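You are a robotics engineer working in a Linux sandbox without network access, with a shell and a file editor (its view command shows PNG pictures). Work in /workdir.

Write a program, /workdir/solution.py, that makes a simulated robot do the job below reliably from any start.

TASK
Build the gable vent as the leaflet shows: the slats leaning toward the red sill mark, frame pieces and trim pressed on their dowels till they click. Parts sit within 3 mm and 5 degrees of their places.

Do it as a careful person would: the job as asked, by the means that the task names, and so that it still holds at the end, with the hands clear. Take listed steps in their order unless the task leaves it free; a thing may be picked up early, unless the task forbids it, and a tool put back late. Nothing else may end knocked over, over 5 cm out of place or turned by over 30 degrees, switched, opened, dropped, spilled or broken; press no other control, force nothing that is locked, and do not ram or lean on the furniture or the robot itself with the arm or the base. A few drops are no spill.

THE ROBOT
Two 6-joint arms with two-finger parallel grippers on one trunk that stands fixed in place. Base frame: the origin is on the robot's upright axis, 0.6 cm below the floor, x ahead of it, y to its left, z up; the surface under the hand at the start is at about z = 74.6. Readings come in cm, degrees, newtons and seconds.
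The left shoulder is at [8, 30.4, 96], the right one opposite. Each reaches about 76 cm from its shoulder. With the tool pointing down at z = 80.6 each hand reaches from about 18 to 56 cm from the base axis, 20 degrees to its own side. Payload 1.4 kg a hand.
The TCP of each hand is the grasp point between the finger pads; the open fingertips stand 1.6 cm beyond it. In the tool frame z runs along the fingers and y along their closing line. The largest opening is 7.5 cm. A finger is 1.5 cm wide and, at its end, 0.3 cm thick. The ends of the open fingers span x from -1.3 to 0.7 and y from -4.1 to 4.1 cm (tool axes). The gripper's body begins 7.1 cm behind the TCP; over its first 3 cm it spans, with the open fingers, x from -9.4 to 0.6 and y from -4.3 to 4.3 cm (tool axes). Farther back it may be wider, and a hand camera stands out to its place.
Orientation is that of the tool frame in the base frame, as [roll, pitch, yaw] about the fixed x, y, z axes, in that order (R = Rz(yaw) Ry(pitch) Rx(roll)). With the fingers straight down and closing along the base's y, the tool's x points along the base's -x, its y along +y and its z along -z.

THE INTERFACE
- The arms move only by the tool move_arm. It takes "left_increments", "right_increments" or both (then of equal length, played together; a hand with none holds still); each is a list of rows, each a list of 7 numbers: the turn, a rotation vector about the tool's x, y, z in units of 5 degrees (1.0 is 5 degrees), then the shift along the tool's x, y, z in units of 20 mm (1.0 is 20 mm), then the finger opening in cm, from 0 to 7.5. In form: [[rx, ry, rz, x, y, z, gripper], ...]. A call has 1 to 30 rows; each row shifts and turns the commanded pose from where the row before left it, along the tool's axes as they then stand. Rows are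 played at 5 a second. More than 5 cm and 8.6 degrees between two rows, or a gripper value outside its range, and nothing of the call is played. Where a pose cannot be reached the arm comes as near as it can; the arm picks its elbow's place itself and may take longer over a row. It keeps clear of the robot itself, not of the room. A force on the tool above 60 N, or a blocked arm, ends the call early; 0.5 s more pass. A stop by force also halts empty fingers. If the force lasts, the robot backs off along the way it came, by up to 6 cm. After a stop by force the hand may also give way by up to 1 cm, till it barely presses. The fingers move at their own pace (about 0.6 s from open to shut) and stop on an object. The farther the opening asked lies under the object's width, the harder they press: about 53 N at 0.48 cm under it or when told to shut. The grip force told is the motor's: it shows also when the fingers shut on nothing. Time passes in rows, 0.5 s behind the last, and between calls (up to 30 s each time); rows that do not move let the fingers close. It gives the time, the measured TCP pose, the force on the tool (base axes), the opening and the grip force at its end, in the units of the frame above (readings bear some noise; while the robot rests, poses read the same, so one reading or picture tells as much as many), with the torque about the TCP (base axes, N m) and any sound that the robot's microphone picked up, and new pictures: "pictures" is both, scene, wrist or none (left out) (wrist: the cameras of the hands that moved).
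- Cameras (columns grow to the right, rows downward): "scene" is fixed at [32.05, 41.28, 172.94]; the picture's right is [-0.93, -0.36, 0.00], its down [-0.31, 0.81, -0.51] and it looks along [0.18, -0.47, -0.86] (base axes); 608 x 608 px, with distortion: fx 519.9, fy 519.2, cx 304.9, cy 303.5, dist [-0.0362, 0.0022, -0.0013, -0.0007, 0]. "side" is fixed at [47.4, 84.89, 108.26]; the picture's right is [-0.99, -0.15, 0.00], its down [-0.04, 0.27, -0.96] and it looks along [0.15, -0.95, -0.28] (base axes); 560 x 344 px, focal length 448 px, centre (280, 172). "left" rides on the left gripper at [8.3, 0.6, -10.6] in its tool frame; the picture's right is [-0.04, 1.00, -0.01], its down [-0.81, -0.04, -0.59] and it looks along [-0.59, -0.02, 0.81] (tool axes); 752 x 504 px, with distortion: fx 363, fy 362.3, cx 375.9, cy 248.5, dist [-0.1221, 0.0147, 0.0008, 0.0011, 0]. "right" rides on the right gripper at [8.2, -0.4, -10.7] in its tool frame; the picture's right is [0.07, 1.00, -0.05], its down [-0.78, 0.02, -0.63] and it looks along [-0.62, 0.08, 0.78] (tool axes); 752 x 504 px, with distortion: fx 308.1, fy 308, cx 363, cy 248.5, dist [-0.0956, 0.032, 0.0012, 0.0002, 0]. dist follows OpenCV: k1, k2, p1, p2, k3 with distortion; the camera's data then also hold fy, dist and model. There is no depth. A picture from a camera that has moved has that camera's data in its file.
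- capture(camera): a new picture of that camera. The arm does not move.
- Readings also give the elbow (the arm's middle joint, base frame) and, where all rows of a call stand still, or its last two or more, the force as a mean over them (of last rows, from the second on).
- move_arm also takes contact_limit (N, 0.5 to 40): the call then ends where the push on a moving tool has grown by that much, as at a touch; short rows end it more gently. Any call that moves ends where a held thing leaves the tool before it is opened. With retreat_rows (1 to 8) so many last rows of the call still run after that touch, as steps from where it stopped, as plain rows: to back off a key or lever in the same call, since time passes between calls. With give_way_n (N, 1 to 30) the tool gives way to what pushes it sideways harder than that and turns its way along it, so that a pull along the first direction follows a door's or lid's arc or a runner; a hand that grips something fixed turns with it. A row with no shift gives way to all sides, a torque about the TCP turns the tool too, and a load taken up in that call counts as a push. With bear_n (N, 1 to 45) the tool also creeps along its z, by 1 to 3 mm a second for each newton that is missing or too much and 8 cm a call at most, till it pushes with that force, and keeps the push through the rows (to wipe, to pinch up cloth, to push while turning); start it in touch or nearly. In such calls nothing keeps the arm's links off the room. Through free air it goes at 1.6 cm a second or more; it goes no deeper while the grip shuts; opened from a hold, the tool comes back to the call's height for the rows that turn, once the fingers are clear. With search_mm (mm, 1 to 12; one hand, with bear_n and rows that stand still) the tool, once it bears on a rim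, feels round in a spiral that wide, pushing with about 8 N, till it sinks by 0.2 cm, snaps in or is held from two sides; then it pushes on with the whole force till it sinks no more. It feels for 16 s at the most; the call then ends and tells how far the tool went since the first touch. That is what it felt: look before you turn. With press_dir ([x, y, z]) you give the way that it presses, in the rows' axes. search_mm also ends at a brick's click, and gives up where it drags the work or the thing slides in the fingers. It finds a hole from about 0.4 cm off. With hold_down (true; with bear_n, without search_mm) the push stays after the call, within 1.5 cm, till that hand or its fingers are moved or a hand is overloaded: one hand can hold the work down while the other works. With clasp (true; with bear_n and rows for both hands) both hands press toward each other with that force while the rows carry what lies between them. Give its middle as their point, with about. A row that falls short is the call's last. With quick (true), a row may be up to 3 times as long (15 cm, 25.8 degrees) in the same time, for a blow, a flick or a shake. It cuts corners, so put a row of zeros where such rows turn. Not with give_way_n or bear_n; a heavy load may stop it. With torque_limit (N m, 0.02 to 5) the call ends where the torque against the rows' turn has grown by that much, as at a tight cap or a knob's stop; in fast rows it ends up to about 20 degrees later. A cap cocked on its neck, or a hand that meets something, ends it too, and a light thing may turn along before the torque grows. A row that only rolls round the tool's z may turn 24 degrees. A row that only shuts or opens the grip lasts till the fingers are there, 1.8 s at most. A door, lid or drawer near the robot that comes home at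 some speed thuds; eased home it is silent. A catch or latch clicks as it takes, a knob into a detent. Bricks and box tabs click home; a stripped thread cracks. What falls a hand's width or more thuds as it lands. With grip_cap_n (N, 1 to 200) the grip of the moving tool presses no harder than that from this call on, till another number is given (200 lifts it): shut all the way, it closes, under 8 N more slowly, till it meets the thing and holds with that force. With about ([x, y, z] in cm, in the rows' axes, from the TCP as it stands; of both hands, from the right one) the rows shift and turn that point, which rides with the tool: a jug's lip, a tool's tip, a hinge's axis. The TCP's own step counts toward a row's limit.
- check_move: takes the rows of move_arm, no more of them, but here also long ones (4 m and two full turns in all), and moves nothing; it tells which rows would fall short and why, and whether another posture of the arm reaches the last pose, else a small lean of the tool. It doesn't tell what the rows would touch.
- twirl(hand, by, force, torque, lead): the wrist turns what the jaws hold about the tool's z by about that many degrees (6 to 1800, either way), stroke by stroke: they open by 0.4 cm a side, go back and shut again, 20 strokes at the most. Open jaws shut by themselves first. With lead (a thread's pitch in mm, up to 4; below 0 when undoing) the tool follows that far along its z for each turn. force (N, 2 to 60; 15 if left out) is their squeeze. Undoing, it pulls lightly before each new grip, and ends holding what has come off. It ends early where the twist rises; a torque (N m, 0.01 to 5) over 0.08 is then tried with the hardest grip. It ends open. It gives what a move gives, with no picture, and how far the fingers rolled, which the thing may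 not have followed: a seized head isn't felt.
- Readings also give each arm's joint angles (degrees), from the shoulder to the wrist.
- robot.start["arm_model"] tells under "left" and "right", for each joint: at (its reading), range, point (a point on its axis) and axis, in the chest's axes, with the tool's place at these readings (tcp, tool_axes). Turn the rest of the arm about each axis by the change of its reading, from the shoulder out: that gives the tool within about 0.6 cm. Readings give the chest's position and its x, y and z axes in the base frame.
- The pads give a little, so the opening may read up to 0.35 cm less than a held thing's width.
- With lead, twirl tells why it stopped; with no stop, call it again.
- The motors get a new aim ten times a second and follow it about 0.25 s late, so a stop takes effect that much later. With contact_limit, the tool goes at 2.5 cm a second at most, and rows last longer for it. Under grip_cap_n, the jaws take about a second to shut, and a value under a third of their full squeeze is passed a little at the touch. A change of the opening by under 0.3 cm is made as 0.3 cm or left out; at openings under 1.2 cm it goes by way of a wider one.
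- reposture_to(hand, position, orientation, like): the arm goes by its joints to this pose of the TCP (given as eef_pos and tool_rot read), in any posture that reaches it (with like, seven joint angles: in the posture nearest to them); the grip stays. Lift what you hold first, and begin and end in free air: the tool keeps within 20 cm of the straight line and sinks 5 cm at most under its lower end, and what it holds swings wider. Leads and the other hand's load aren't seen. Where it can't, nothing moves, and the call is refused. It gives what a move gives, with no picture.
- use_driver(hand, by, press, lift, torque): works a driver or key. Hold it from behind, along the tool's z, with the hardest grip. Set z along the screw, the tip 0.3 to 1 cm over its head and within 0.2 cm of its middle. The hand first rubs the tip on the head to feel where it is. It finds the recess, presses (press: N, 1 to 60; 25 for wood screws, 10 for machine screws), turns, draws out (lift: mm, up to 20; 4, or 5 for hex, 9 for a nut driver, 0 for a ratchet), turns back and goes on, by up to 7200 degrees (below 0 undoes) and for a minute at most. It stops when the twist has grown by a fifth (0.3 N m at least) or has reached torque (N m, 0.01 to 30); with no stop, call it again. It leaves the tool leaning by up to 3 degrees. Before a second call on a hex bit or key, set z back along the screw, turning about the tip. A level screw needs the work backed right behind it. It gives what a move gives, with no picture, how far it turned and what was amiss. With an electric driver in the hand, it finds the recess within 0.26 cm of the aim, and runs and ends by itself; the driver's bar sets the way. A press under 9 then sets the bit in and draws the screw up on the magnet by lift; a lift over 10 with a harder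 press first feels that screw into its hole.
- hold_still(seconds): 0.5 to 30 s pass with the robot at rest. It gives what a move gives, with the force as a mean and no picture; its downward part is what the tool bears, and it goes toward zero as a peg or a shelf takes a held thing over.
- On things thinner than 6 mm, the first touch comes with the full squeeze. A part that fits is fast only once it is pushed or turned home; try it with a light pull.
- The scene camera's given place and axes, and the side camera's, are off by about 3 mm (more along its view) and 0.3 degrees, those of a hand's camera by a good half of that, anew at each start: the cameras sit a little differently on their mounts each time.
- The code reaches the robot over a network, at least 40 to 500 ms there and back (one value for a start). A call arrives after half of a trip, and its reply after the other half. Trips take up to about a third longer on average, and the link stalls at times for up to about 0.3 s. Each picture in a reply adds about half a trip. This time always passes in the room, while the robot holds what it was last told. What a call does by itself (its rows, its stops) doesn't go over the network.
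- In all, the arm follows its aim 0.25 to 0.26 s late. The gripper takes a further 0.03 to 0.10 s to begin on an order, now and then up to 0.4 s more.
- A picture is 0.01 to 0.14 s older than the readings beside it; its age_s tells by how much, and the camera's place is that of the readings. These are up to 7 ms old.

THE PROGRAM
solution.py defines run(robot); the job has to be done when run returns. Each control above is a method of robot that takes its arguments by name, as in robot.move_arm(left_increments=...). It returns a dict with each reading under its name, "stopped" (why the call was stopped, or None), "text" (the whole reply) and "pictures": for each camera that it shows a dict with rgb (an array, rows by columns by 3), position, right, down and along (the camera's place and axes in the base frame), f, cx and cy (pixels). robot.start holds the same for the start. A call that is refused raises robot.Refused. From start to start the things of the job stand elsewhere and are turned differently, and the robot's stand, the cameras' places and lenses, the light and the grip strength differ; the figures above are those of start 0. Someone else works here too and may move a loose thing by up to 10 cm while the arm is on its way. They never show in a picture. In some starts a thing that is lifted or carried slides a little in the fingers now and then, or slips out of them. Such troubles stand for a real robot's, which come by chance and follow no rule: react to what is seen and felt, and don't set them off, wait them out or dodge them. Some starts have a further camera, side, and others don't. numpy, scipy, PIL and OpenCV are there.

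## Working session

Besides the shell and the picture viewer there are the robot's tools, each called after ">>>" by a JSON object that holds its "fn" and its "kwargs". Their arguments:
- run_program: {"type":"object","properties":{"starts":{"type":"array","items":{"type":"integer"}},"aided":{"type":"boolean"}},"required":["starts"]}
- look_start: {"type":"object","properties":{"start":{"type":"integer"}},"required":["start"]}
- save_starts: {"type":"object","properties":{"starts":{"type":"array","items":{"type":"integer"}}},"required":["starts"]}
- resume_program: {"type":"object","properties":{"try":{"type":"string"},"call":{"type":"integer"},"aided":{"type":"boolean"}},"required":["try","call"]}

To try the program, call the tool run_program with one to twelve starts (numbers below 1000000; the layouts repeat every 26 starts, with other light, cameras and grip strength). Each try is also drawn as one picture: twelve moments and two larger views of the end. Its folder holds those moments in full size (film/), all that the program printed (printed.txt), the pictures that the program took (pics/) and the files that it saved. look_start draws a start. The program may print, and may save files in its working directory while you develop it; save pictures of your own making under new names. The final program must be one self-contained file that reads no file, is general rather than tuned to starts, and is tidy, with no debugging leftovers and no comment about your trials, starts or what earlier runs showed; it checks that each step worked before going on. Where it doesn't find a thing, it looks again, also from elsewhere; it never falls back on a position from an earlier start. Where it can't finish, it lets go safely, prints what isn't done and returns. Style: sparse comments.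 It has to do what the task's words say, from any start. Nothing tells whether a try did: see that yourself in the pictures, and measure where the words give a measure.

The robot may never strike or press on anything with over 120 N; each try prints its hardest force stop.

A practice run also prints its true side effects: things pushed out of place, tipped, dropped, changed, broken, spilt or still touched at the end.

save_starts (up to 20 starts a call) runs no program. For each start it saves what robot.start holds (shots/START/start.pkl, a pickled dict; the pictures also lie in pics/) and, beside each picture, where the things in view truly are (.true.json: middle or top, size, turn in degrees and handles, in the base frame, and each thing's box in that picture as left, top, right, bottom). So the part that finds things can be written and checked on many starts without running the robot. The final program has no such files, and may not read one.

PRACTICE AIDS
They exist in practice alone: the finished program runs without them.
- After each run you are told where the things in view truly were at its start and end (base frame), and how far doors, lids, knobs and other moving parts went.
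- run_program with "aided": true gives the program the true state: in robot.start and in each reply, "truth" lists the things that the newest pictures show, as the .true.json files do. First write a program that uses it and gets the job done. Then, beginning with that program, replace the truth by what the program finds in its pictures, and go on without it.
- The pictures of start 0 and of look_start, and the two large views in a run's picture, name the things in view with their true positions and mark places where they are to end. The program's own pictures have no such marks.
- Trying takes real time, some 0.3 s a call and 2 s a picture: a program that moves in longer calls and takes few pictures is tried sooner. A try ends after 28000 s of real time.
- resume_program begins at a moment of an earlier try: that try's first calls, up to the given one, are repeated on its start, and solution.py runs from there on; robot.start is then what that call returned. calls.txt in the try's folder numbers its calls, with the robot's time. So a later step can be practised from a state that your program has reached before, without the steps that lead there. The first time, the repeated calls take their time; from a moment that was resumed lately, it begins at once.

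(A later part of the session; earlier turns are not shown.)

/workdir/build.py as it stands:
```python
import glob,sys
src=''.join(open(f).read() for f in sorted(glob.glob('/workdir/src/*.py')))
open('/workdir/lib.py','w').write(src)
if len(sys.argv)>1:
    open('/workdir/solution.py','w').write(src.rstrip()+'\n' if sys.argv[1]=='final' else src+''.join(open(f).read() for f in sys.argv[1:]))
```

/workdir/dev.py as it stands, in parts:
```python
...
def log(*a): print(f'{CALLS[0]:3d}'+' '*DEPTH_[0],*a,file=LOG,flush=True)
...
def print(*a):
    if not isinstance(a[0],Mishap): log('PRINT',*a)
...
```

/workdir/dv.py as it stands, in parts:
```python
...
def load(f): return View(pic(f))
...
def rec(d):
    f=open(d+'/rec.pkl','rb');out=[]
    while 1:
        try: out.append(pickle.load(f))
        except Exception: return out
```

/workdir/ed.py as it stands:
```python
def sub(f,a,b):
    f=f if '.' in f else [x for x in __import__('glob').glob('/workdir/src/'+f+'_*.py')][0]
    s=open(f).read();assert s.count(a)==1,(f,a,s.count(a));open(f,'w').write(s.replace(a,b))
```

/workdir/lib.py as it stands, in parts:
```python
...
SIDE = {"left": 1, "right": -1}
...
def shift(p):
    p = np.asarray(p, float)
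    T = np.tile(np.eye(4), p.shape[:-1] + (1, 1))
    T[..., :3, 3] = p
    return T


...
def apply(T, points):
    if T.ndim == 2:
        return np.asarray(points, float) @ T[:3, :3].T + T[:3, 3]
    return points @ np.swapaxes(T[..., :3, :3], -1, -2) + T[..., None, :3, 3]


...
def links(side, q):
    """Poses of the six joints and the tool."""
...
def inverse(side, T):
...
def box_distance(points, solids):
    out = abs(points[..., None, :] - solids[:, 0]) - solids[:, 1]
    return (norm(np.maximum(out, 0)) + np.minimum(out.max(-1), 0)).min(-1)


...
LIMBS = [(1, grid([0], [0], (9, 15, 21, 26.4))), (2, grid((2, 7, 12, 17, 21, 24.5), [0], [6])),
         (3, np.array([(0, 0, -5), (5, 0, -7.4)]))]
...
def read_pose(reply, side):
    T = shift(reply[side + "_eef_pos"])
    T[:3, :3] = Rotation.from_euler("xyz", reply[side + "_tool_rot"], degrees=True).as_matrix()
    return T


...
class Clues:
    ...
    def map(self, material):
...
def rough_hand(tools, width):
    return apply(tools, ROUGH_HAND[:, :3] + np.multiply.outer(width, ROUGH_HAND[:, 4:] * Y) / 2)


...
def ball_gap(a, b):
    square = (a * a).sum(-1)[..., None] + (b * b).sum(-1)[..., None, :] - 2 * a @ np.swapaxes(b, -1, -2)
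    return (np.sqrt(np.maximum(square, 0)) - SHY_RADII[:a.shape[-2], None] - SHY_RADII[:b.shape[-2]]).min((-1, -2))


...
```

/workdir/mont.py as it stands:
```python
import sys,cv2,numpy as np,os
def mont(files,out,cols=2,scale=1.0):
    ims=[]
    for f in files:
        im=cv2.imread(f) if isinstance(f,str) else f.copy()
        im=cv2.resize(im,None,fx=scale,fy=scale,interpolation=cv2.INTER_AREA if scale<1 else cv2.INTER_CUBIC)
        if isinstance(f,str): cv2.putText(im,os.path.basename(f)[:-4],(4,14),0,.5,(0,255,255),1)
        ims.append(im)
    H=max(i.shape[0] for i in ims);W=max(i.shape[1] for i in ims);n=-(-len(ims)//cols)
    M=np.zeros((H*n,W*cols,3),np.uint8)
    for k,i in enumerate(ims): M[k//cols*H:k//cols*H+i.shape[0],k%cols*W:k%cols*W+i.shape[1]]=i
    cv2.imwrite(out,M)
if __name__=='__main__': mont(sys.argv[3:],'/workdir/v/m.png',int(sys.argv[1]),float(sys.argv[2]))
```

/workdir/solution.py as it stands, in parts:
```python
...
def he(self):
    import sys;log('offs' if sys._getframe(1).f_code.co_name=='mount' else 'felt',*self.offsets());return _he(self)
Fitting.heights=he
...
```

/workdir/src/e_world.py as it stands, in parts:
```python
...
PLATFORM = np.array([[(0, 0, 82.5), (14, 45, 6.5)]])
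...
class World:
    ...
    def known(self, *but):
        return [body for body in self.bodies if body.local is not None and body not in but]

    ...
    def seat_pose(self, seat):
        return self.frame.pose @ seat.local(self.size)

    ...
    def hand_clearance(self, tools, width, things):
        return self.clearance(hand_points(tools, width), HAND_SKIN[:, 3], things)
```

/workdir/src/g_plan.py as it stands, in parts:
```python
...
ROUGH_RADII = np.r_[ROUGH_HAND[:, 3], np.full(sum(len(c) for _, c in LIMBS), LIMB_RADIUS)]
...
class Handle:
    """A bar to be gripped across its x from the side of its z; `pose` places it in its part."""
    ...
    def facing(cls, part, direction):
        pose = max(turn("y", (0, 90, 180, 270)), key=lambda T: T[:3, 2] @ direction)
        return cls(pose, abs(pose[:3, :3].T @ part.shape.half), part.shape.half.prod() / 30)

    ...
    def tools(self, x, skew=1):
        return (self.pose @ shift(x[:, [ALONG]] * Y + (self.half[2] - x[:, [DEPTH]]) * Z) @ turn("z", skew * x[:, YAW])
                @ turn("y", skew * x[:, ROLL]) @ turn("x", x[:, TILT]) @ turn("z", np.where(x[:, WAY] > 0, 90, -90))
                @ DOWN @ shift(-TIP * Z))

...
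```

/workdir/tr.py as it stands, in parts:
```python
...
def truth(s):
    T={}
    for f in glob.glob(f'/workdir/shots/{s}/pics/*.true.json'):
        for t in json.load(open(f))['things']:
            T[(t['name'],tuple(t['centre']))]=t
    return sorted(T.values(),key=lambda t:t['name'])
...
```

>>> {"fn": "run_program", "kwargs": {"starts": [13,18,21], "aided": true}}

```text
start 13: the program crashed; ended at 0 s after 0 calls; force stops 0; side effects: none; picture: runs/023_start13/film.png
truly, at the start (base frame, cm): screened back frame middle [56.6, -13.7, 74.9], turned -96.0 degrees; cedar slat middle [28.1, -32.2, 77.3], turned 83.0 degrees; cedar slat middle [31.7, -32.6, 77.3], turned 83.0 degrees; cedar slat middle [35.3, -33.1, 77.3], turned 82.0 degrees; cedar slat middle [38.9, -33.5, 77.3], turned 83.0 degrees; cedar slat middle [42.5, -34.0, 77.3], turned 83.0 degrees; left jamb middle [41.9, 8.6, 77.6], turned -119.0 degrees; right jamb middle [47.4, 15.4, 77.6], turned 79.0 degrees; frame rail middle [48.6, -34.2, 77.6], turned 85.0 degrees; frame rail middle [52.7, -36.7, 77.6], turned 78.0 degrees; long trim middle [55.0, 32.8, 75.5], turned 86.0 degrees; long trim middle [46.6, 23.2, 75.5], turned -114.0 degrees; short trim middle [30.8, -49.7, 75.5], turned -88.0 degrees; short trim middle [48.1, -51.2, 75.5], turned 81.0 degrees; slat board middle [40.6, -38.4, 76.2], turned -97.0 degrees; jamb board middle [48.0, 20.6, 76.2], turned -95.0 degrees
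truly, at the end (base frame, cm): screened back frame middle [56.6, -13.7, 74.9], turned -96.0 degrees; cedar slat middle [28.1, -32.2, 77.3], turned 83.0 degrees; cedar slat middle [31.7, -32.6, 77.3], turned 83.0 degrees; cedar slat middle [35.3, -33.1, 77.3], turned 82.0 degrees; cedar slat middle [38.9, -33.5, 77.3], turned 83.0 degrees; cedar slat middle [42.5, -34.0, 77.3], turned 83.0 degrees; left jamb middle [41.9, 8.6, 77.6], turned -119.0 degrees; right jamb middle [47.4, 15.4, 77.6], turned 79.0 degrees; frame rail middle [48.6, -34.2, 77.6], turned 85.0 degrees; frame rail middle [52.7, -36.7, 77.6], turned 78.0 degrees; long trim middle [55.0, 32.8, 75.5], turned 86.0 degrees; long trim middle [46.6, 23.2, 75.5], turned -114.0 degrees; short trim middle [30.8, -49.7, 75.5], turned -88.0 degrees; short trim middle [48.1, -51.2, 75.5], turned 81.0 degrees; slat board middle [40.6, -38.4, 76.2], turned -97.0 degrees; jamb board middle [48.0, 20.6, 76.2], turned -95.0 degrees
Traceback (most recent call last):
  File "solution.py", line 2303, in g
    try: f(robot)
         ~^^^^^^^
  File "solution.py", line 2340, in run
    _run(Spy(robot));import resource;log(f'END {time.time()-T0:.0f}s {time.process_time():.0f}cpu MB',resource.getrusage(0).ru_maxrss//1024)
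    ~~~~^^^^^^^^^^^^
  File "solution.py", line 2201, in run
    job.build()
    ~~~~~~~~~^^
  File "solution.py", line 1929, in build
    self.persist(self.bring_frame)
    ~~~~~~~~~~~~^^^^^^^^^^^^^^^^^^
  File "solution.py", line 2310, in fi
    _fi(self,step,*a)
    ~~~^^^^^^^^^^^^^^
  File "solution.py", line 1942, in persist
    self.survey(mishap and mishap.place)
    ~~~~~~~~~~~^^^^^^^^^^^^^^^^^^^^^^^^^
  File "solution.py", line 2226, in w
    if cls is not Planner: log(_n,brief(a))
                           ~~~^^^^^^^^^^^^^
  File "solution.py", line 2212, in log
    def log(*a): print(f'{CALLS[0]:3d}'+' '*DEPTH_[0],*a,file=LOG,flush=True)
                 ~~~~~^^^^^^^^^^^^^^^^^^^^^^^^^^^^^^^^^^^^^^^^^^^^^^^^^^^^^^^
TypeError: print() got an unexpected keyword argument 'file'

During handling of the above exception, another exception occurred:

Traceback (most recent call last):
  File "solution.py", line 2305, in g
    import traceback;log('CRASH',traceback.format_exc()[-700:])
                     ~~~^^^^^^^^^^^^^^^^^^^^^^^^^^^^^^^^^^^^^^^
  File "solution.py", line 2212, in log
    def log(*a): print(f'{CALLS[0]:3d}'+' '*DEPTH_[0],*a,file=LOG,flush=True)
                 ~~~~~^^^^^^^^^^^^^^^^^^^^^^^^^^^^^^^^^^^^^^^^^^^^^^^^^^^^^^^
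TypeError: print() got an unexpected keyword argument 'file'

start 18: the program crashed; ended at 0 s after 0 calls; force stops 0; side effects: none; picture: runs/023_start18/film.png
truly, at the start (base frame, cm): screened back frame middle [53.1, 2.8, 75.6], turned -98.0 degrees; cedar slat middle [34.5, -24.4, 78.0], turned 94.0 degrees; cedar slat middle [38.2, -24.2, 78.0], turned 94.0 degrees; cedar slat middle [42.0, -23.9, 78.0], turned 94.0 degrees; cedar slat middle [45.8, -23.7, 78.0], turned 94.0 degrees; cedar slat middle [49.6, -23.4, 78.0], turned 94.0 degrees; left jamb middle [43.6, 24.8, 78.4], turned 90.0 degrees; right jamb middle [44.4, 29.1, 78.4], turned 87.0 degrees; frame rail middle [54.5, -25.1, 78.4], turned 83.0 degrees; frame rail middle [61.0, -23.1, 78.4], turned 92.0 degrees; long trim middle [46.1, 44.6, 76.1], turned 83.0 degrees; long trim middle [44.7, 36.6, 76.1], turned 85.0 degrees; short trim middle [47.7, -40.0, 76.1], turned -2.0 degrees; short trim middle [60.3, -39.0, 76.1], turned 78.0 degrees; jamb board middle [45.4, 33.9, 76.9], turned -97.0 degrees; slat board middle [48.5, -28.3, 76.9], turned -86.0 degrees
truly, at the end (base frame, cm): screened back frame middle [53.1, 2.8, 75.6], turned -98.0 degrees; cedar slat middle [34.5, -24.4, 78.0], turned 94.0 degrees; cedar slat middle [38.2, -24.2, 78.0], turned 94.0 degrees; cedar slat middle [42.0, -23.9, 78.0], turned 94.0 degrees; cedar slat middle [45.8, -23.7, 78.0], turned 94.0 degrees; cedar slat middle [49.6, -23.4, 78.0], turned 94.0 degrees; left jamb middle [43.6, 24.8, 78.4], turned 90.0 degrees; right jamb middle [44.4, 29.1, 78.4], turned 87.0 degrees; frame rail middle [54.5, -25.1, 78.4], turned 83.0 degrees; frame rail middle [61.0, -23.1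, 78.4], turned 92.0 degrees; long trim middle [46.1, 44.6, 76.1], turned 83.0 degrees; long trim middle [44.7, 36.6, 76.1], turned 85.0 degrees; short trim middle [47.7, -40.0, 76.1], turned -2.0 degrees; short trim middle [60.3, -39.0, 76.1], turned 78.0 degrees; jamb board middle [45.4, 33.9, 76.9], turned -97.0 degrees; slat board middle [48.5, -28.3, 76.9], turned -86.0 degrees
Traceback (most recent call last):
  File "solution.py", line 2303, in g
    try: f(robot)
         ~^^^^^^^
  File "solution.py", line 2340, in run
    _run(Spy(robot));import resource;log(f'END {time.time()-T0:.0f}s {time.process_time():.0f}cpu MB',resource.getrusage(0).ru_maxrss//1024)
    ~~~~^^^^^^^^^^^^
  File "solution.py", line 2201, in run
    job.build()
    ~~~~~~~~~^^
  File "solution.py", line 1929, in build
    self.persist(self.bring_frame)
    ~~~~~~~~~~~~^^^^^^^^^^^^^^^^^^
  File "solution.py", line 2310, in fi
    _fi(self,step,*a)
    ~~~^^^^^^^^^^^^^^
  File "solution.py", line 1942, in persist
    self.survey(mishap and mishap.place)
    ~~~~~~~~~~~^^^^^^^^^^^^^^^^^^^^^^^^^
  File "solution.py", line 2226, in w
    if cls is not Planner: log(_n,brief(a))
                           ~~~^^^^^^^^^^^^^
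  File "solution.py", line 2212, in log
    def log(*a): print(f'{CALLS[0]:3d}'+' '*DEPTH_[0],*a,file=LOG,flush=True)
                 ~~~~~^^^^^^^^^^^^^^^^^^^^^^^^^^^^^^^^^^^^^^^^^^^^^^^^^^^^^^^
TypeError: print() got an unexpected keyword argument 'file'

During handling of the above exception, another exception occurred:

Traceback (most recent call last):
  File "solution.py", line 2305, in g
    import traceback;log('CRASH',traceback.format_exc()[-700:])
                     ~~~^^^^^^^^^^^^^^^^^^^^^^^^^^^^^^^^^^^^^^^
  File "solution.py", line 2212, in log
    def log(*a): print(f'{CALLS[0]:3d}'+' '*DEPTH_[0],*a,file=LOG,flush=True)
                 ~~~~~^^^^^^^^^^^^^^^^^^^^^^^^^^^^^^^^^^^^^^^^^^^^^^^^^^^^^^^
TypeError: print() got an unexpected keyword argument 'file'

start 21: the program crashed; ended at 0 s after 0 calls; force stops 0; side effects: none; picture: runs/023_start21/film.png
truly, at the start (base frame, cm): screened back frame middle [56.5, 0.4, 75.4], turned -90.0 degrees; cedar slat middle [35.2, -25.3, 77.8], turned 92.0 degrees; cedar slat middle [38.9, -25.2, 77.8], turned 92.0 degrees; cedar slat middle [42.5, -25.1, 77.8], turned 92.0 degrees; cedar slat middle [46.2, -25.0, 77.8], turned 92.0 degrees; cedar slat middle [49.8, -24.9, 77.8], turned 92.0 degrees; left jamb middle [48.6, 27.5, 78.1], turned 115.0 degrees; right jamb middle [48.9, 19.4, 78.0], turned 113.0 degrees; frame rail middle [55.4, -25.1, 78.1], turned 97.0 degrees; frame rail middle [65.5, -19.8, 76.0], turned -7.0 degrees; long trim middle [45.1, 43.2, 75.9], turned 97.0 degrees; long trim middle [45.9, 35.3, 75.9], turned 102.0 degrees; short trim middle [38.1, -40.5, 75.9], turned 22.0 degrees; short trim middle [62.6, -41.4, 75.9], turned -164.0 degrees; jamb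 board middle [46.8, 32.9, 76.7], turned -83.0 degrees; slat board middle [48.6, -29.5, 76.7], turned -88.0 degrees
truly, at the end (base frame, cm): screened back frame middle [56.5, 0.4, 75.4], turned -90.0 degrees; cedar slat middle [35.2, -25.3, 77.8], turned 92.0 degrees; cedar slat middle [38.9, -25.2, 77.8], turned 92.0 degrees; cedar slat middle [42.5, -25.1, 77.8], turned 92.0 degrees; cedar slat middle [46.2, -25.0, 77.8], turned 92.0 degrees; cedar slat middle [49.8, -24.9, 77.8], turned 92.0 degrees; left jamb middle [48.6, 27.5, 78.1], turned 115.0 degrees; right jamb middle [48.9, 19.4, 78.0], turned 113.0 degrees; frame rail middle [55.4, -25.1, 78.1], turned 97.0 degrees; frame rail middle [65.5, -19.8, 76.0], turned -7.0 degrees; long trim middle [45.1, 43.2, 75.9], turned 97.0 degrees; long trim middle [45.9, 35.3, 75.9], turned 102.0 degrees; short trim middle [38.1, -40.5, 75.9], turned 22.0 degrees; short trim middle [62.6, -41.4, 75.9], turned -164.0 degrees; jamb board middle [46.8, 32.9, 76.7], turned -83.0 degrees; slat board middle [48.6, -29.5, 76.7], turned -88.0 degrees
Traceback (most recent call last):
  File "solution.py", line 2303, in g
    try: f(robot)
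         ~^^^^^^^
  File "solution.py", line 2340, in run
    _run(Spy(robot));import resource;log(f'END {time.time()-T0:.0f}s {time.process_time():.0f}cpu MB',resource.getrusage(0).ru_maxrss//1024)
    ~~~~^^^^^^^^^^^^
  File "solution.py", line 2201, in run
    job.build()
    ~~~~~~~~~^^
  File "solution.py", line 1929, in build
    self.persist(self.bring_frame)
    ~~~~~~~~~~~~^^^^^^^^^^^^^^^^^^
  File "solution.py", line 2310, in fi
    _fi(self,step,*a)
    ~~~^^^^^^^^^^^^^^
  File "solution.py", line 1942, in persist
    self.survey(mishap and mishap.place)
    ~~~~~~~~~~~^^^^^^^^^^^^^^^^^^^^^^^^^
  File "solution.py", line 2226, in w
    if cls is not Planner: log(_n,brief(a))
                           ~~~^^^^^^^^^^^^^
  File "solution.py", line 2212, in log
    def log(*a): print(f'{CALLS[0]:3d}'+' '*DEPTH_[0],*a,file=LOG,flush=True)
                 ~~~~~^^^^^^^^^^^^^^^^^^^^^^^^^^^^^^^^^^^^^^^^^^^^^^^^^^^^^^^
TypeError: print() got an unexpected keyword argument 'file'

During handling of the above exception, another exception occurred:

Traceback (most recent call last):
  File "solution.py", line 2305, in g
    import traceback;log('CRASH',traceback.format_exc()[-700:])
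                     ~~~^^^^^^^^^^^^^^^^^^^^^^^^^^^^^^^^^^^^^^^
  File "solution.py", line 2212, in log
    def log(*a): print(f'{CALLS[0]:3d}'+' '*DEPTH_[0],*a,file=LOG,flush=True)
                 ~~~~~^^^^^^^^^^^^^^^^^^^^^^^^^^^^^^^^^^^^^^^^^^^^^^^^^^^^^^^
TypeError: print() got an unexpected keyword argument 'file'
```

```bash
cd /workdir && cat > lb <<'E'
#!/bin/bash
# brief log of the newest run: seats, mishaps
n=${1:-$(ls /workdir/runs | tail -1 | cut -c1-3)}
for d in /workdir/runs/${n}_*; do echo "== $d"; python3 - $d <<'P'
import sys,re
o='';n=0;h=0
for l in open(sys.argv[1]+'/log.txt'):
    w=l.split()
    if len(w)<2: continue
    if w[1]=='CHECKPOINT': o+=f' {w[0]}:'+''.join(x[:2] for x in w[2:])
    elif w[1]=='offs': o+='.'
    elif w[1]=='close_on': o+='<'+l.split('G(')[1][0]+l.split(' c')[-1].split('.')[0]
    elif w[1]=='press': o+='p'
    elif 'heard' in l: o+='!' if 'snap' in l else '['+l.split(':',1)[1].strip()+']'
    elif w[1] in('MISHAP','TRACE','found','PRINT','END','CRASH','!!') or not w[0].isdigit() or 'NONE' in l: o+='\n  '+' '.join(w)[:170]+' |'
print(o)
P
done
E
chmod +x lb; sed -i "s/f_code.co_name=='mount'/f_code.co_name=='insert'/" dev.py; ./lb
```

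```text
== /workdir/runs/023_start13

== /workdir/runs/023_start18

== /workdir/runs/023_start21
```

```bash
cd /workdir && python3 - <<'E'
from ed import sub
sub('dev.py',"def log(*a): print(","import builtins\ndef log(*a): builtins.print(")
E
python3 build.py dev.py; mkdir -p /tmp/x_start0 && cd /tmp/x_start0 && cat > /workdir/smoke.py <<'E'
import runpy,pickle,os
os.makedirs('/tmp/x_start0',exist_ok=True);os.chdir('/tmp/x_start0')
class R:
    start=pickle.load(open('/workdir/shots/0/start.pkl','rb'));n=0
    class Refused(Exception): pass
    def __getattr__(s,n):
        def f(**k):
            R.n+=1
            if R.n>12: raise R.Refused('enough')
            return {**R.start,'stopped':None}
        return f
runpy.run_path('/workdir/solution.py')['run'](R())
os.system('tail -n 8 log.txt')
E
python3 /workdir/smoke.py
```

```text
  6  see s fr74/147 
  9  see l fr63/101 
 12 PRINT Stopping: enough
 12 give_up 
 12  PRINT enough
 12  PRINT enough
 12 PRINT Not done: left jamb, right jamb, head rail, sill rail, slat 5, slat 4, slat 3, slat 2, slat 1, left trim, right trim, head trim, sill trim
 12 END 1s 1cpu MB 256
```

>>> {"fn": "run_program", "kwargs": {"starts": [13,18,21], "aided": true}}

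```text
start 13: the program ran to its end; ended at 1138 s after 653 calls; force stops 0; side effects: none; picture: runs/024_start13/film.png
truly, at the start (base frame, cm): screened back frame middle [56.6, -13.7, 74.9], turned -96.0 degrees; cedar slat middle [28.1, -32.2, 77.3], turned 83.0 degrees; cedar slat middle [31.7, -32.6, 77.3], turned 83.0 degrees; cedar slat middle [35.3, -33.1, 77.3], turned 82.0 degrees; cedar slat middle [38.9, -33.5, 77.3], turned 83.0 degrees; cedar slat middle [42.5, -34.0, 77.3], turned 83.0 degrees; left jamb middle [41.9, 8.6, 77.6], turned -119.0 degrees; right jamb middle [47.4, 15.4, 77.6], turned 79.0 degrees; frame rail middle [48.6, -34.2, 77.6], turned 85.0 degrees; frame rail middle [52.7, -36.7, 77.6], turned 78.0 degrees; long trim middle [55.0, 32.8, 75.5], turned 86.0 degrees; long trim middle [46.6, 23.2, 75.5], turned -114.0 degrees; short trim middle [30.8, -49.7, 75.5], turned -88.0 degrees; short trim middle [48.1, -51.2, 75.5], turned 81.0 degrees; slat board middle [40.6, -38.4, 76.2], turned -97.0 degrees; jamb board middle [48.0, 20.6, 76.2], turned -95.0 degrees
truly, at the end (base frame, cm): screened back frame middle [41.6, -10.6, 74.9], turned -101.0 degrees; cedar slat middle [49.6, -12.2, 77.3], turned -101.0 degrees; cedar slat middle [45.5, -11.4, 77.3], turned -101.0 degrees; cedar slat middle [41.5, -10.7, 77.3], turned -101.0 degrees; cedar slat middle [37.5, -9.9, 77.3], turned -101.0 degrees; cedar slat middle [42.1, -30.6, 76.2], turned -28.0 degrees; left jamb middle [43.1, -2.6, 77.9], turned -101.0 degrees; right jamb middle [40.0, -18.7, 77.9], turned -101.0 degrees; frame rail middle [53.3, -12.8, 77.9], turned -101.0 degrees; frame rail middle [29.9, -8.4, 77.9], turned -101.0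 degrees; long trim middle [55.0, 32.8, 75.5], turned 86.0 degrees; long trim middle [46.6, 23.2, 75.5], turned -114.0 degrees; short trim middle [30.8, -49.7, 75.5], turned -88.0 degrees; short trim middle [48.0, -51.2, 75.5], turned 81.0 degrees; slat board middle [40.6, -38.4, 76.2], turned -97.0 degrees

start 18: the program ran to its end; ended at 1370 s after 769 calls; force stops 0; side effects: none; picture: runs/024_start18/film.png
truly, at the start (base frame, cm): screened back frame middle [53.1, 2.8, 75.6], turned -98.0 degrees; cedar slat middle [34.5, -24.4, 78.0], turned 94.0 degrees; cedar slat middle [38.2, -24.2, 78.0], turned 94.0 degrees; cedar slat middle [42.0, -23.9, 78.0], turned 94.0 degrees; cedar slat middle [45.8, -23.7, 78.0], turned 94.0 degrees; cedar slat middle [49.6, -23.4, 78.0], turned 94.0 degrees; left jamb middle [43.6, 24.8, 78.4], turned 90.0 degrees; right jamb middle [44.4, 29.1, 78.4], turned 87.0 degrees; frame rail middle [54.5, -25.1, 78.4], turned 83.0 degrees; frame rail middle [61.0, -23.1, 78.4], turned 92.0 degrees; long trim middle [46.1, 44.6, 76.1], turned 83.0 degrees; long trim middle [44.7, 36.6, 76.1], turned 85.0 degrees; short trim middle [47.7, -40.0, 76.1], turned -2.0 degrees; short trim middle [60.3, -39.0, 76.1], turned 78.0 degrees; jamb board middle [45.4, 33.9, 76.9], turned -97.0 degrees; slat board middle [48.5, -28.3, 76.9], turned -86.0 degrees
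truly, at the end (base frame, cm): screened back frame middle [46.6, 3.1, 75.6], turned -95.0 degrees; cedar slat middle [55.1, 2.4, 78.0], turned 85.0 degrees; cedar slat middle [46.6, 3.2, 78.0], turned 85.0 degrees; cedar slat middle [46.4, -48.0, 74.8], turned -8.0 degrees; cedar slat middle [42.3, 3.5, 78.0], turned 85.0 degrees; cedar slat middle [50.8, 2.8, 78.0], turned 85.0 degrees; left jamb middle [47.3, 11.7, 78.7], turned -95.0 degrees; right jamb middle [45.8, -5.4, 78.7], turned -95.0 degrees; frame rail middle [59.0, 2.0, 78.7], turned 85.0 degrees; frame rail middle [34.2, 4.3, 78.7], turned -95.0 degrees; long trim middle [46.1, 44.6, 76.1], turned 83.0 degrees; long trim middle [44.7, 36.6, 76.1], turned 85.0 degrees; short trim middle [47.6, -40.0, 76.1], turned -1.0 degrees; short trim middle [60.1, -38.9, 76.1], turned 78.0 degrees; jamb board middle [45.4, 33.9, 76.9], turned -97.0 degrees; slat board middle [48.3, -28.3, 76.9], turned -86.0 degrees

start 21: the program ran to its end; ended at 1249 s after 716 calls; force stops 0; side effects: none; picture: runs/024_start21/film.png
truly, at the start (base frame, cm): screened back frame middle [56.5, 0.4, 75.4], turned -90.0 degrees; cedar slat middle [35.2, -25.3, 77.8], turned 92.0 degrees; cedar slat middle [38.9, -25.2, 77.8], turned 92.0 degrees; cedar slat middle [42.5, -25.1, 77.8], turned 92.0 degrees; cedar slat middle [46.2, -25.0, 77.8], turned 92.0 degrees; cedar slat middle [49.8, -24.9, 77.8], turned 92.0 degrees; left jamb middle [48.6, 27.5, 78.1], turned 115.0 degrees; right jamb middle [48.9, 19.4, 78.0], turned 113.0 degrees; frame rail middle [55.4, -25.1, 78.1], turned 97.0 degrees; frame rail middle [65.5, -19.8, 76.0], turned -7.0 degrees; long trim middle [45.1, 43.2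, 75.9], turned 97.0 degrees; long trim middle [45.9, 35.3, 75.9], turned 102.0 degrees; short trim middle [38.1, -40.5, 75.9], turned 22.0 degrees; short trim middle [62.6, -41.4, 75.9], turned -164.0 degrees; jamb board middle [46.8, 32.9, 76.7], turned -83.0 degrees; slat board middle [48.6, -29.5, 76.7], turned -88.0 degrees
truly, at the end (base frame, cm): screened back frame middle [42.9, -3.8, 75.4], turned -78.0 degrees; cedar slat middle [51.0, -2.2, 77.8], turned 102.0 degrees; cedar slat middle [47.0, -2.9, 77.8], turned 102.0 degrees; cedar slat middle [42.9, -3.8, 77.8], turned 102.0 degrees; cedar slat middle [38.8, -4.5, 77.8], turned -78.0 degrees; cedar slat middle [47.8, -28.9, 76.8], turned 104.0 degrees; left jamb middle [41.2, 4.3, 78.4], turned -78.0 degrees; right jamb middle [44.6, -11.9, 78.4], turned -78.0 degrees; frame rail middle [54.7, -1.4, 78.4], turned 102.0 degrees; frame rail middle [31.1, -6.2, 78.4], turned -78.0 degrees; long trim middle [45.1, 43.2, 75.9], turned 97.0 degrees; long trim middle [45.9, 35.3, 75.9], turned 102.0 degrees; short trim middle [38.4, -41.0, 75.9], turned 23.0 degrees; short trim middle [62.9, -41.6, 75.9], turned -163.0 degrees; jamb board middle [46.8, 32.9, 76.7], turned -83.0 degrees
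```

```bash
cd /workdir && ./lb
```

```text
== /workdir/runs/024_start13
 41:su<r4 55:leja<l2..p! 104:rija<r8...p! 160:hera<r3...p! 218:sira<r2...p! 275:sl5<r2.. 313:sl4<r2.. 353:sl3<r2.. 396:sl2<r2.. 435:sl1<r12
  440 MISHAP things have moved near the slat |
  460 found board@[48 21 74] 0.80 [-0. 0. 1.] |<r28
  472 MISHAP no way to hand the slat over |
  495 found slat@[ 42 -31 77] 0.64 [-0. -0.01 1. ] |<r28
  506 MISHAP no way to hand the slat over |
  521 MISHAP no way to hand the slat over |
  542 found slat@[ 42 -31 77] 0.83 [-0. -0. 1.] |<r28
  553 MISHAP no way to hand the slat over |
  567 MISHAP no way to hand the slat over |
  589 found slat@[ 40 -31 76] 0.70 [-0.99 -0.14 0.04] |<r29
  599 MISHAP no way to hand the slat over |
  612 MISHAP no way to hand the slat over |
  635 found slat@[ 42 -30 76] 0.69 [-0.97 0.08 0.21] |<r29
  648 MISHAP no way to hand the slat over |
  648 PRINT Stopping: no way to hand the slat over |
  653 PRINT Not done: slat 1, left trim, right trim, head trim, sill trim |
  653 END 1054s 142cpu MB 763 |
== /workdir/runs/024_start18
 42:su<l4 54:leja<l16
  63 !! stopped : stopped in row 8 (left hand): the held thing left the tool; the commanded pose is now the measured one |
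  63 !! stopped in row 8 (left hand) : the held thing left the tool; the commanded pose is now the measured one |
  63 MISHAP the left jamb slipped out of the fingers |
  80 found left jamb@[43 24 78] 0.77 [-0. -0. 1.] |<r15
  82 !! right hand out of reach, approached as far as the arm can : row 2 (row 2: the arm would meet the robot's body; short by 1.0 cm and 1.0 degrees) |
  82 MISHAP the right arm was stopped: row 2 (row 2: the arm would meet the robot's body; short by 1.0 cm and 1.0 degrees) |<r14
  103 !! right hand out of reach, approached as far as the arm can : row 2 (row 2: the arm would meet the robot's body; short by 2.3 cm and 1.0 degrees) |
  103 MISHAP the right arm was stopped: row 2 (row 2: the arm would meet the robot's body; short by 2.3 cm and 1.0 degrees) |<r15
  123 !! right hand out of reach, approached as far as the arm can : row 2 (row 2: the arm would meet the robot's body; short by 1.9 cm and 1.0 degrees) |
  123 MISHAP the right arm was stopped: row 2 (row 2: the arm would meet the robot's body; short by 1.9 cm and 1.0 degrees) |<r15
  143 !! right hand out of reach, approached as far as the arm can : row 7 (row 7: the arm would meet the robot's body; short by 0.7 cm and 1.0 degrees) |
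  143 MISHAP the right arm was stopped: row 7 (row 7: the arm would meet the robot's body; short by 0.7 cm and 1.0 degrees) |<r14<l6..p! 233:rija<l17<r10..p! 304:hera<r7...p! 360:sira<r4...p! 419:sl5<r2.... 466:sl4<r2.. 502:sl3<r2.. 539:sl2<r2.. 575:sl1<r8
  588 MISHAP no way to hand the slat over |
  601 MISHAP no way to hand the slat over |
  623 found slat@[ 42 -30 80] 0.81 [ 0. -0. 1.] |<r9
  633 MISHAP no way to hand the slat over |
  646 MISHAP no way to hand the slat over |
  667 found slat@[ 42 -30 80] 0.84 [-0. 0. 1.] |<r8
  677 MISHAP no way to hand the slat over |
  691 !! stopped : stopped in row 9 (right hand): the held thing left the tool; the commanded pose is now the measured one |
  691 !! stopped in row 9 (right hand) : the held thing left the tool; the commanded pose is now the measured one |
  691 MISHAP the slat slipped out of the fingers |
  708 found slat@[ 43 -21 77] 0.82 [-0.95 -0.01 0.32] |<r24
  718 MISHAP no way to hand the slat over |
  731 MISHAP no way to hand the slat over |
  754 found slat@[ 47 -49 75] 0.83 [-1. 0. 0.01] |<r29
  764 MISHAP no way to hand the slat over |
  764 PRINT Stopping: no way to hand the slat over |
  769 PRINT Not done: slat 1, left trim, right trim, head trim, sill trim |
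  769 END 1187s 131cpu MB 789 |
== /workdir/runs/024_start21
 40:su<l4 55:leja<r15<l7..p! 132:rija<r14<l8..p! 201:hera<r14<l15...p! 281:sira<r13<l7...p! 358:sl5<r2.. 392:sl4<r2.. 425:sl3<r2.. 461:sl2<r2.. 497:sl1<r28
  511 MISHAP no way to hand the slat over |
  518 MISHAP no free way for the left arm |
  552 found slat@[ 48 -28 77] 0.85 [-0.99 0.15 0.04] |<r29
  562 MISHAP no way to hand the slat over |
  575 MISHAP no way to hand the slat over |
  599 found slat@[ 49 -52 75] 0.77 [-1. -0. 0.] |<r30
  613 MISHAP no way to hand the slat over |
  628 MISHAP no way to hand the slat over |
  651 found slat@[ 48 -52 75] 0.82 [-1. -0. 0.] |<r22
  664 MISHAP no way to hand the slat over |
  668 MISHAP no free way for the left arm |
  701 found slat@[ 48 -29 77] 0.86 [-0.99 -0.16 0.01] |<l26
  714 MISHAP the fingers didn't get round the slat |
  714 PRINT Stopping: the fingers didn't get round the slat |
  716 PRINT Not done: slat 1, left trim, right trim, head trim, sill trim |
  716 END 1183s 122cpu MB 796 |
```

```bash
cd /workdir && cat > ck.py <<'E'
from dv import *
import lib,sys
class U(pickle.Unpickler):
    def persistent_load(s,n): return getattr(lib,n)
def ck(run,s,n=None):
    fs=sorted(glob.glob(f'runs/{run}_start{s}/ck_*.pkl'),key=lambda f:(f[:9],-int(f.split('ck_')[1][:-4])))
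    return U(open(f'runs/{run}_start{s}/ck_{n}.pkl' if n else fs[-1],'rb')).load()[0]
E
cat > t4.py <<'E'
from ck import *
for c,n,k,r in rec('runs/024_start18'):
    if c in(81,82,102,103,123,143): print(c,r['right_joint angles'],r['right_eef_pos'],r['right_elbow'],r['left_joint angles'],ball_gap(*[np.concatenate([rough_hand(read_pose(r,s),5),*[apply(links(s,inverse(s,read_pose(r,s)))[k],c) for k,c in LIMBS]]) for s in SIDE]))
E
python3 t4.py; grep -A12 '^435' runs/024_start13/log.txt | cut -c1-200 | head -20; grep 'sz' runs/024*/log.txt; grep -B8 'no free' runs/024_start21/log.txt | cut -c1-150|head -12
```

```text
81 [68.5, 56.8, 0.0, 46.9, 52.6, 136.8, 59.5] [35.38, 18.54, 89.83] [14.81, -7.6, 110.4] [-20.4, -35.2, 0.0, 110.3, 45.0, 89.3, -0.2] 8.490977096067933
82 [73.6, 61.9, 0.0, 43.3, 53.3, 139.6, 62.6] [31.61, 21.21, 87.31] [13.08, -5.7, 108.41] [-20.4, -35.2, 0.0, 110.3, 45.0, 89.3, -0.2] 6.309363013045581
102 [70.9, 56.5, 0.0, 48.9, 54.5, 137.6, 62.9] [33.04, 18.51, 88.92] [13.9, -7.28, 110.59] [-19.5, -35.0, 0.0, 109.6, 45.6, 90.4, 0.0] 7.514197958693191
103 [74.7, 61.1, 0.0, 44.9, 55.7, 139.5, 65.9] [30.26, 20.69, 87.08] [12.6, -5.79, 108.81] [-19.5, -35.0, 0.0, 109.6, 45.6, 90.4, 0.0] 6.3632947393289205
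123 [72.7, 61.1, 0.0, 47.1, 50.3, 139.5, 62.8] [32.38, 20.62, 86.41] [13.5, -6.02, 108.81] [-19.9, -35.1, 0.0, 110.1, 45.1, 90.3, 0.5] 7.427261838553114
143 [78.7, 73.3, 0.0, 36.6, 59.0, 129.3, -106.3] [30.69, 23.17, 83.9] [11.29, -3.22, 103.61] [-19.9, -35.1, 0.0, 109.5, 45.3, 90.1, -0.5] 3.843991070768017
435   see l ri73/147 bo48/142 fr48/119 SL79/75 
435   see r fr63/149 ra79/131 bo24/71 SL89/87 [-0.17 -0.02 -0.06  0.01 -0.   -0.07]
435  felt [ 0.   -0.01 -0.05] [ 0.02 -0.01 -0.09]
435  felt [ 0.   -0.01 -0.05] [ 0.02 -0.01 -0.09]
435 truth ([37.5, -9.9, 77.3], -101.0, 35) ([41.6, -10.6, 74.9], -101.0, 0)
435 CHECKPOINT slat 1
435 fill >slat 1
435  fetch >slat 1
435   close_on slat@[ 43 -34  77] G(r c12.2 [ -1.   -1.2   1.    0.7   0.6 -14.    0.3])
440    see r bo68/181 SL67/126 [ 4.19  1.23 -0.52  0.06  0.69  1.19]
440    MISHAP things have moved near the slat
440 survey 
443  see s fr46/105 bo39/94 
447  see l ri71/184 bo56/140 fr61/82 
451  see l bo80/165 fr65/78 
456  see r bo79/141 fr60/92 
459  see r ri66/167 fr68/141 
460  take_stock 
460   see s fr47/103 
460   see l ri70/184 bo57/140 fr64/80 
runs/024_start13/log.txt: 41 sz+0.000 off[0.05 0.3  0.  ] edge[ 1.   -0.09 24.  ] fr70 bo61 bo36(2.1,0/0) le73 ri80 ra82 ra84 sl81 sl80 sl77 sl80 sl76 lo70 lo63 sh77 sh77
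runs/024_start18/log.txt: 42 sz+0.001 off[-0.13 -0.31 -0.12] edge[ 1.    0.06 26.1 ] fr76 bo65 bo43 le82 ri74 ra83 ra83 sl77 sl81 sl77 sl73 sl72 lo83 lo66 sh78 sh82
runs/024_start21/log.txt: 40 sz-0.001 off[ 0.17  0.08 -0.17] edge[ 1.    0.07 27.3 ] fr80 bo45 bo43 le72 ri71 ra82 ra79 sl81 sl87 sl80 sl85 sl81 lo80 lo74 sh77 sh76
508  get_ready R >slat 1
511   see r bo78/211 SL89/41 
511   see s bo62/129 fr55/42 SL0/0 [-0.92 -0.01  0.03 -0.01 -0.02  0.26]
511   seating 102.3 rel 0.7
511   MISHAP no way to hand the slat over
511 survey 
515  see s bo64/147 fr64/71 
518  see l ri67/177 bo62/155 fr42/17 
518  MISHAP no free way for the left arm
--
659    settle 0.14/0.15 in 1
661  get_ready R >slat 1
```

View /workdir/runs/024_start18/film.png

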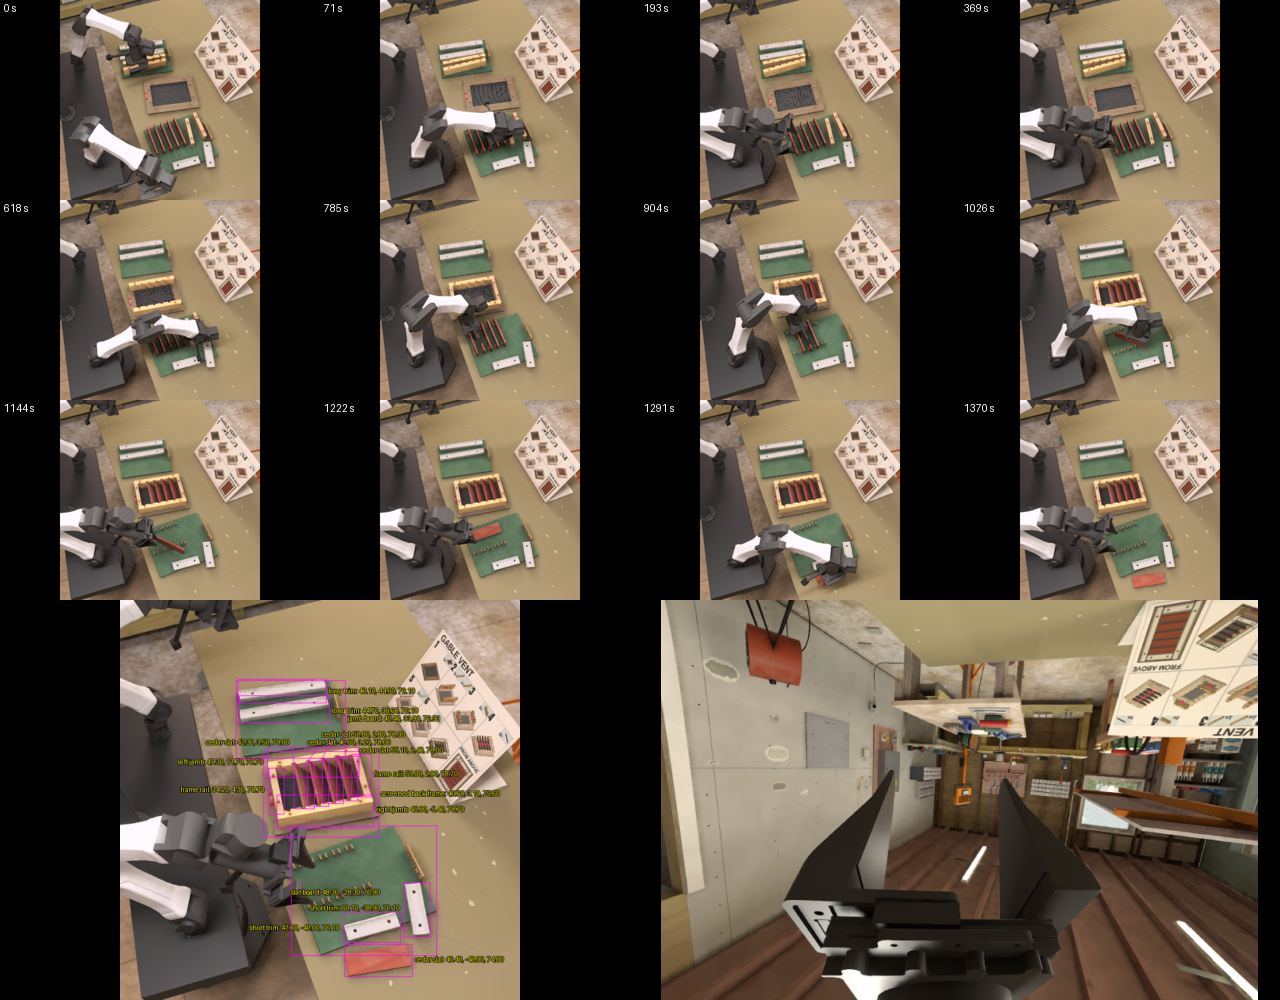

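```bash
cd /workdir && cat > t4.py <<'E'
from ck import *
for run in glob.glob('runs/02[14]_*'):
  m=[]
  for c,n,k,r in rec(run):
    if n!='move_arm': continue
    for s in SIDE:
        T=read_pose(r,s);B=np.concatenate([rough_hand(T,5),*[apply(links(s,inverse(s,T))[k],c) for k,c in LIMBS]]);d=box_distance(B,PLATFORM)-ROUGH_RADII;d[-12:-9]=99
        hit=any('body' in str(v) and s in k for k,v in r.items() if 'reach' in k)
        if hit: print(run,c,d.min().round(1),d.argmin(),B[d.argmin()],'wrist',B[-2],B[-1],'motor',B[33],B[35])
        else: m.append((round(d.min(),1),int(d.argmin()),*B[d.argmin()].round().tolist()))
  print(run,[tuple(map(float,x)) for x in sorted(set(m))[:4]])
print([(t['name'],t['size']) for t in tr.truth(13) if 'board' in t['name']])
job=ck('024',21,497);w=job.world;P=job.planner;seat=job.seats[8];part=[p for p in w.parts if p.kind=='slat' and not p.fixed][0];h=Handle.facing(part,Z)
for d in(.5,.8,1.2,1.6):
    g=h.tools(np.array([[1,0,0,d,.5,0,0]]))
    print(d,np.array([w.hand_clearance(w.seat_pose(seat)@shift(up*Z)@g,1.42,w.known(part)).min() for up in np.arange(0,3.1,.35)]))
E
python3 t4.py
```

```text
runs/021_start18 [(4.4, 36.0, 20.0, 31.0, 91.0), (5.2, 36.0, 20.0, 25.0, 92.0), (5.2, 36.0, 21.0, 30.0, 88.0), (5.5, 36.0, 21.0, 25.0, 89.0)]
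runs/024_start18 82 1.6 36 [17.05 20.97 87.29] wrist [ 20.75  20.22 103.09] [ 22.31  25.53 102.67] motor [25.49 21.13 97.45] [ 20.71  21.06 101.07]
runs/024_start18 103 0.2 36 [15.7  20.68 87.29] wrist [ 19.67  20.06 103.06] [ 21.11  25.36 102.36] motor [24.3  20.76 97.32] [ 19.57  20.79 101.01]
runs/024_start18 123 2.3 36 [17.82 20.64 86.39] wrist [ 21.51  19.75 102.18] [ 23.15  25.03 101.79] motor [26.26 20.59 96.55] [ 21.48  20.59 100.17]
runs/024_start18 143 1.4 34 [18.24 22.82 91.67] wrist [16.44 22.31 96.02] [17.49 27.58 94.62] motor [20.19 22.89 89.39] [16.29 22.76 93.94]
runs/024_start18 [(1.2, 35.0, 17.0, 23.0, 93.0), (1.3, 35.0, 17.0, 23.0, 93.0), (1.6, 35.0, 17.0, 23.0, 93.0), (1.6, 35.0, 17.0, 23.0, 94.0)]
runs/024_start21 [(4.9, 0.0, 15.0, -18.0, 94.0), (5.6, 36.0, 21.0, 14.0, 86.0), (5.6, 51.0, 21.0, 1.0, 96.0), (6.8, 32.0, 21.0, 18.0, 95.0)]
runs/021_start13 [(5.2, 32.0, 21.0, -0.0, 92.0), (5.7, 32.0, 21.0, -1.0, 92.0), (5.8, 32.0, 22.0, 0.0, 90.0), (6.0, 32.0, 22.0, 0.0, 90.0)]
runs/021_start0 [(13.1, 36.0, 29.0, -12.0, 87.0), (13.2, 36.0, 29.0, -12.0, 87.0), (13.3, 36.0, 29.0, -12.0, 88.0), (13.6, 36.0, 29.0, -12.0, 91.0)]
runs/024_start13 [(6.6, 13.0, 19.0, 8.0, 95.0), (7.0, 36.0, 22.0, -16.0, 91.0), (7.1, 36.0, 22.0, -16.0, 91.0), (7.2, 36.0, 22.0, -16.0, 92.0)]Traceback (most recent call last):
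  File "/workdir/t4.py", line 12, in <module>
    print([(t['name'],t['size']) for t in tr.truth(13) if 'board' in t['name']])
                                          ^^
NameError: name 'tr' is not defined. Did you mean: 'r'?
```

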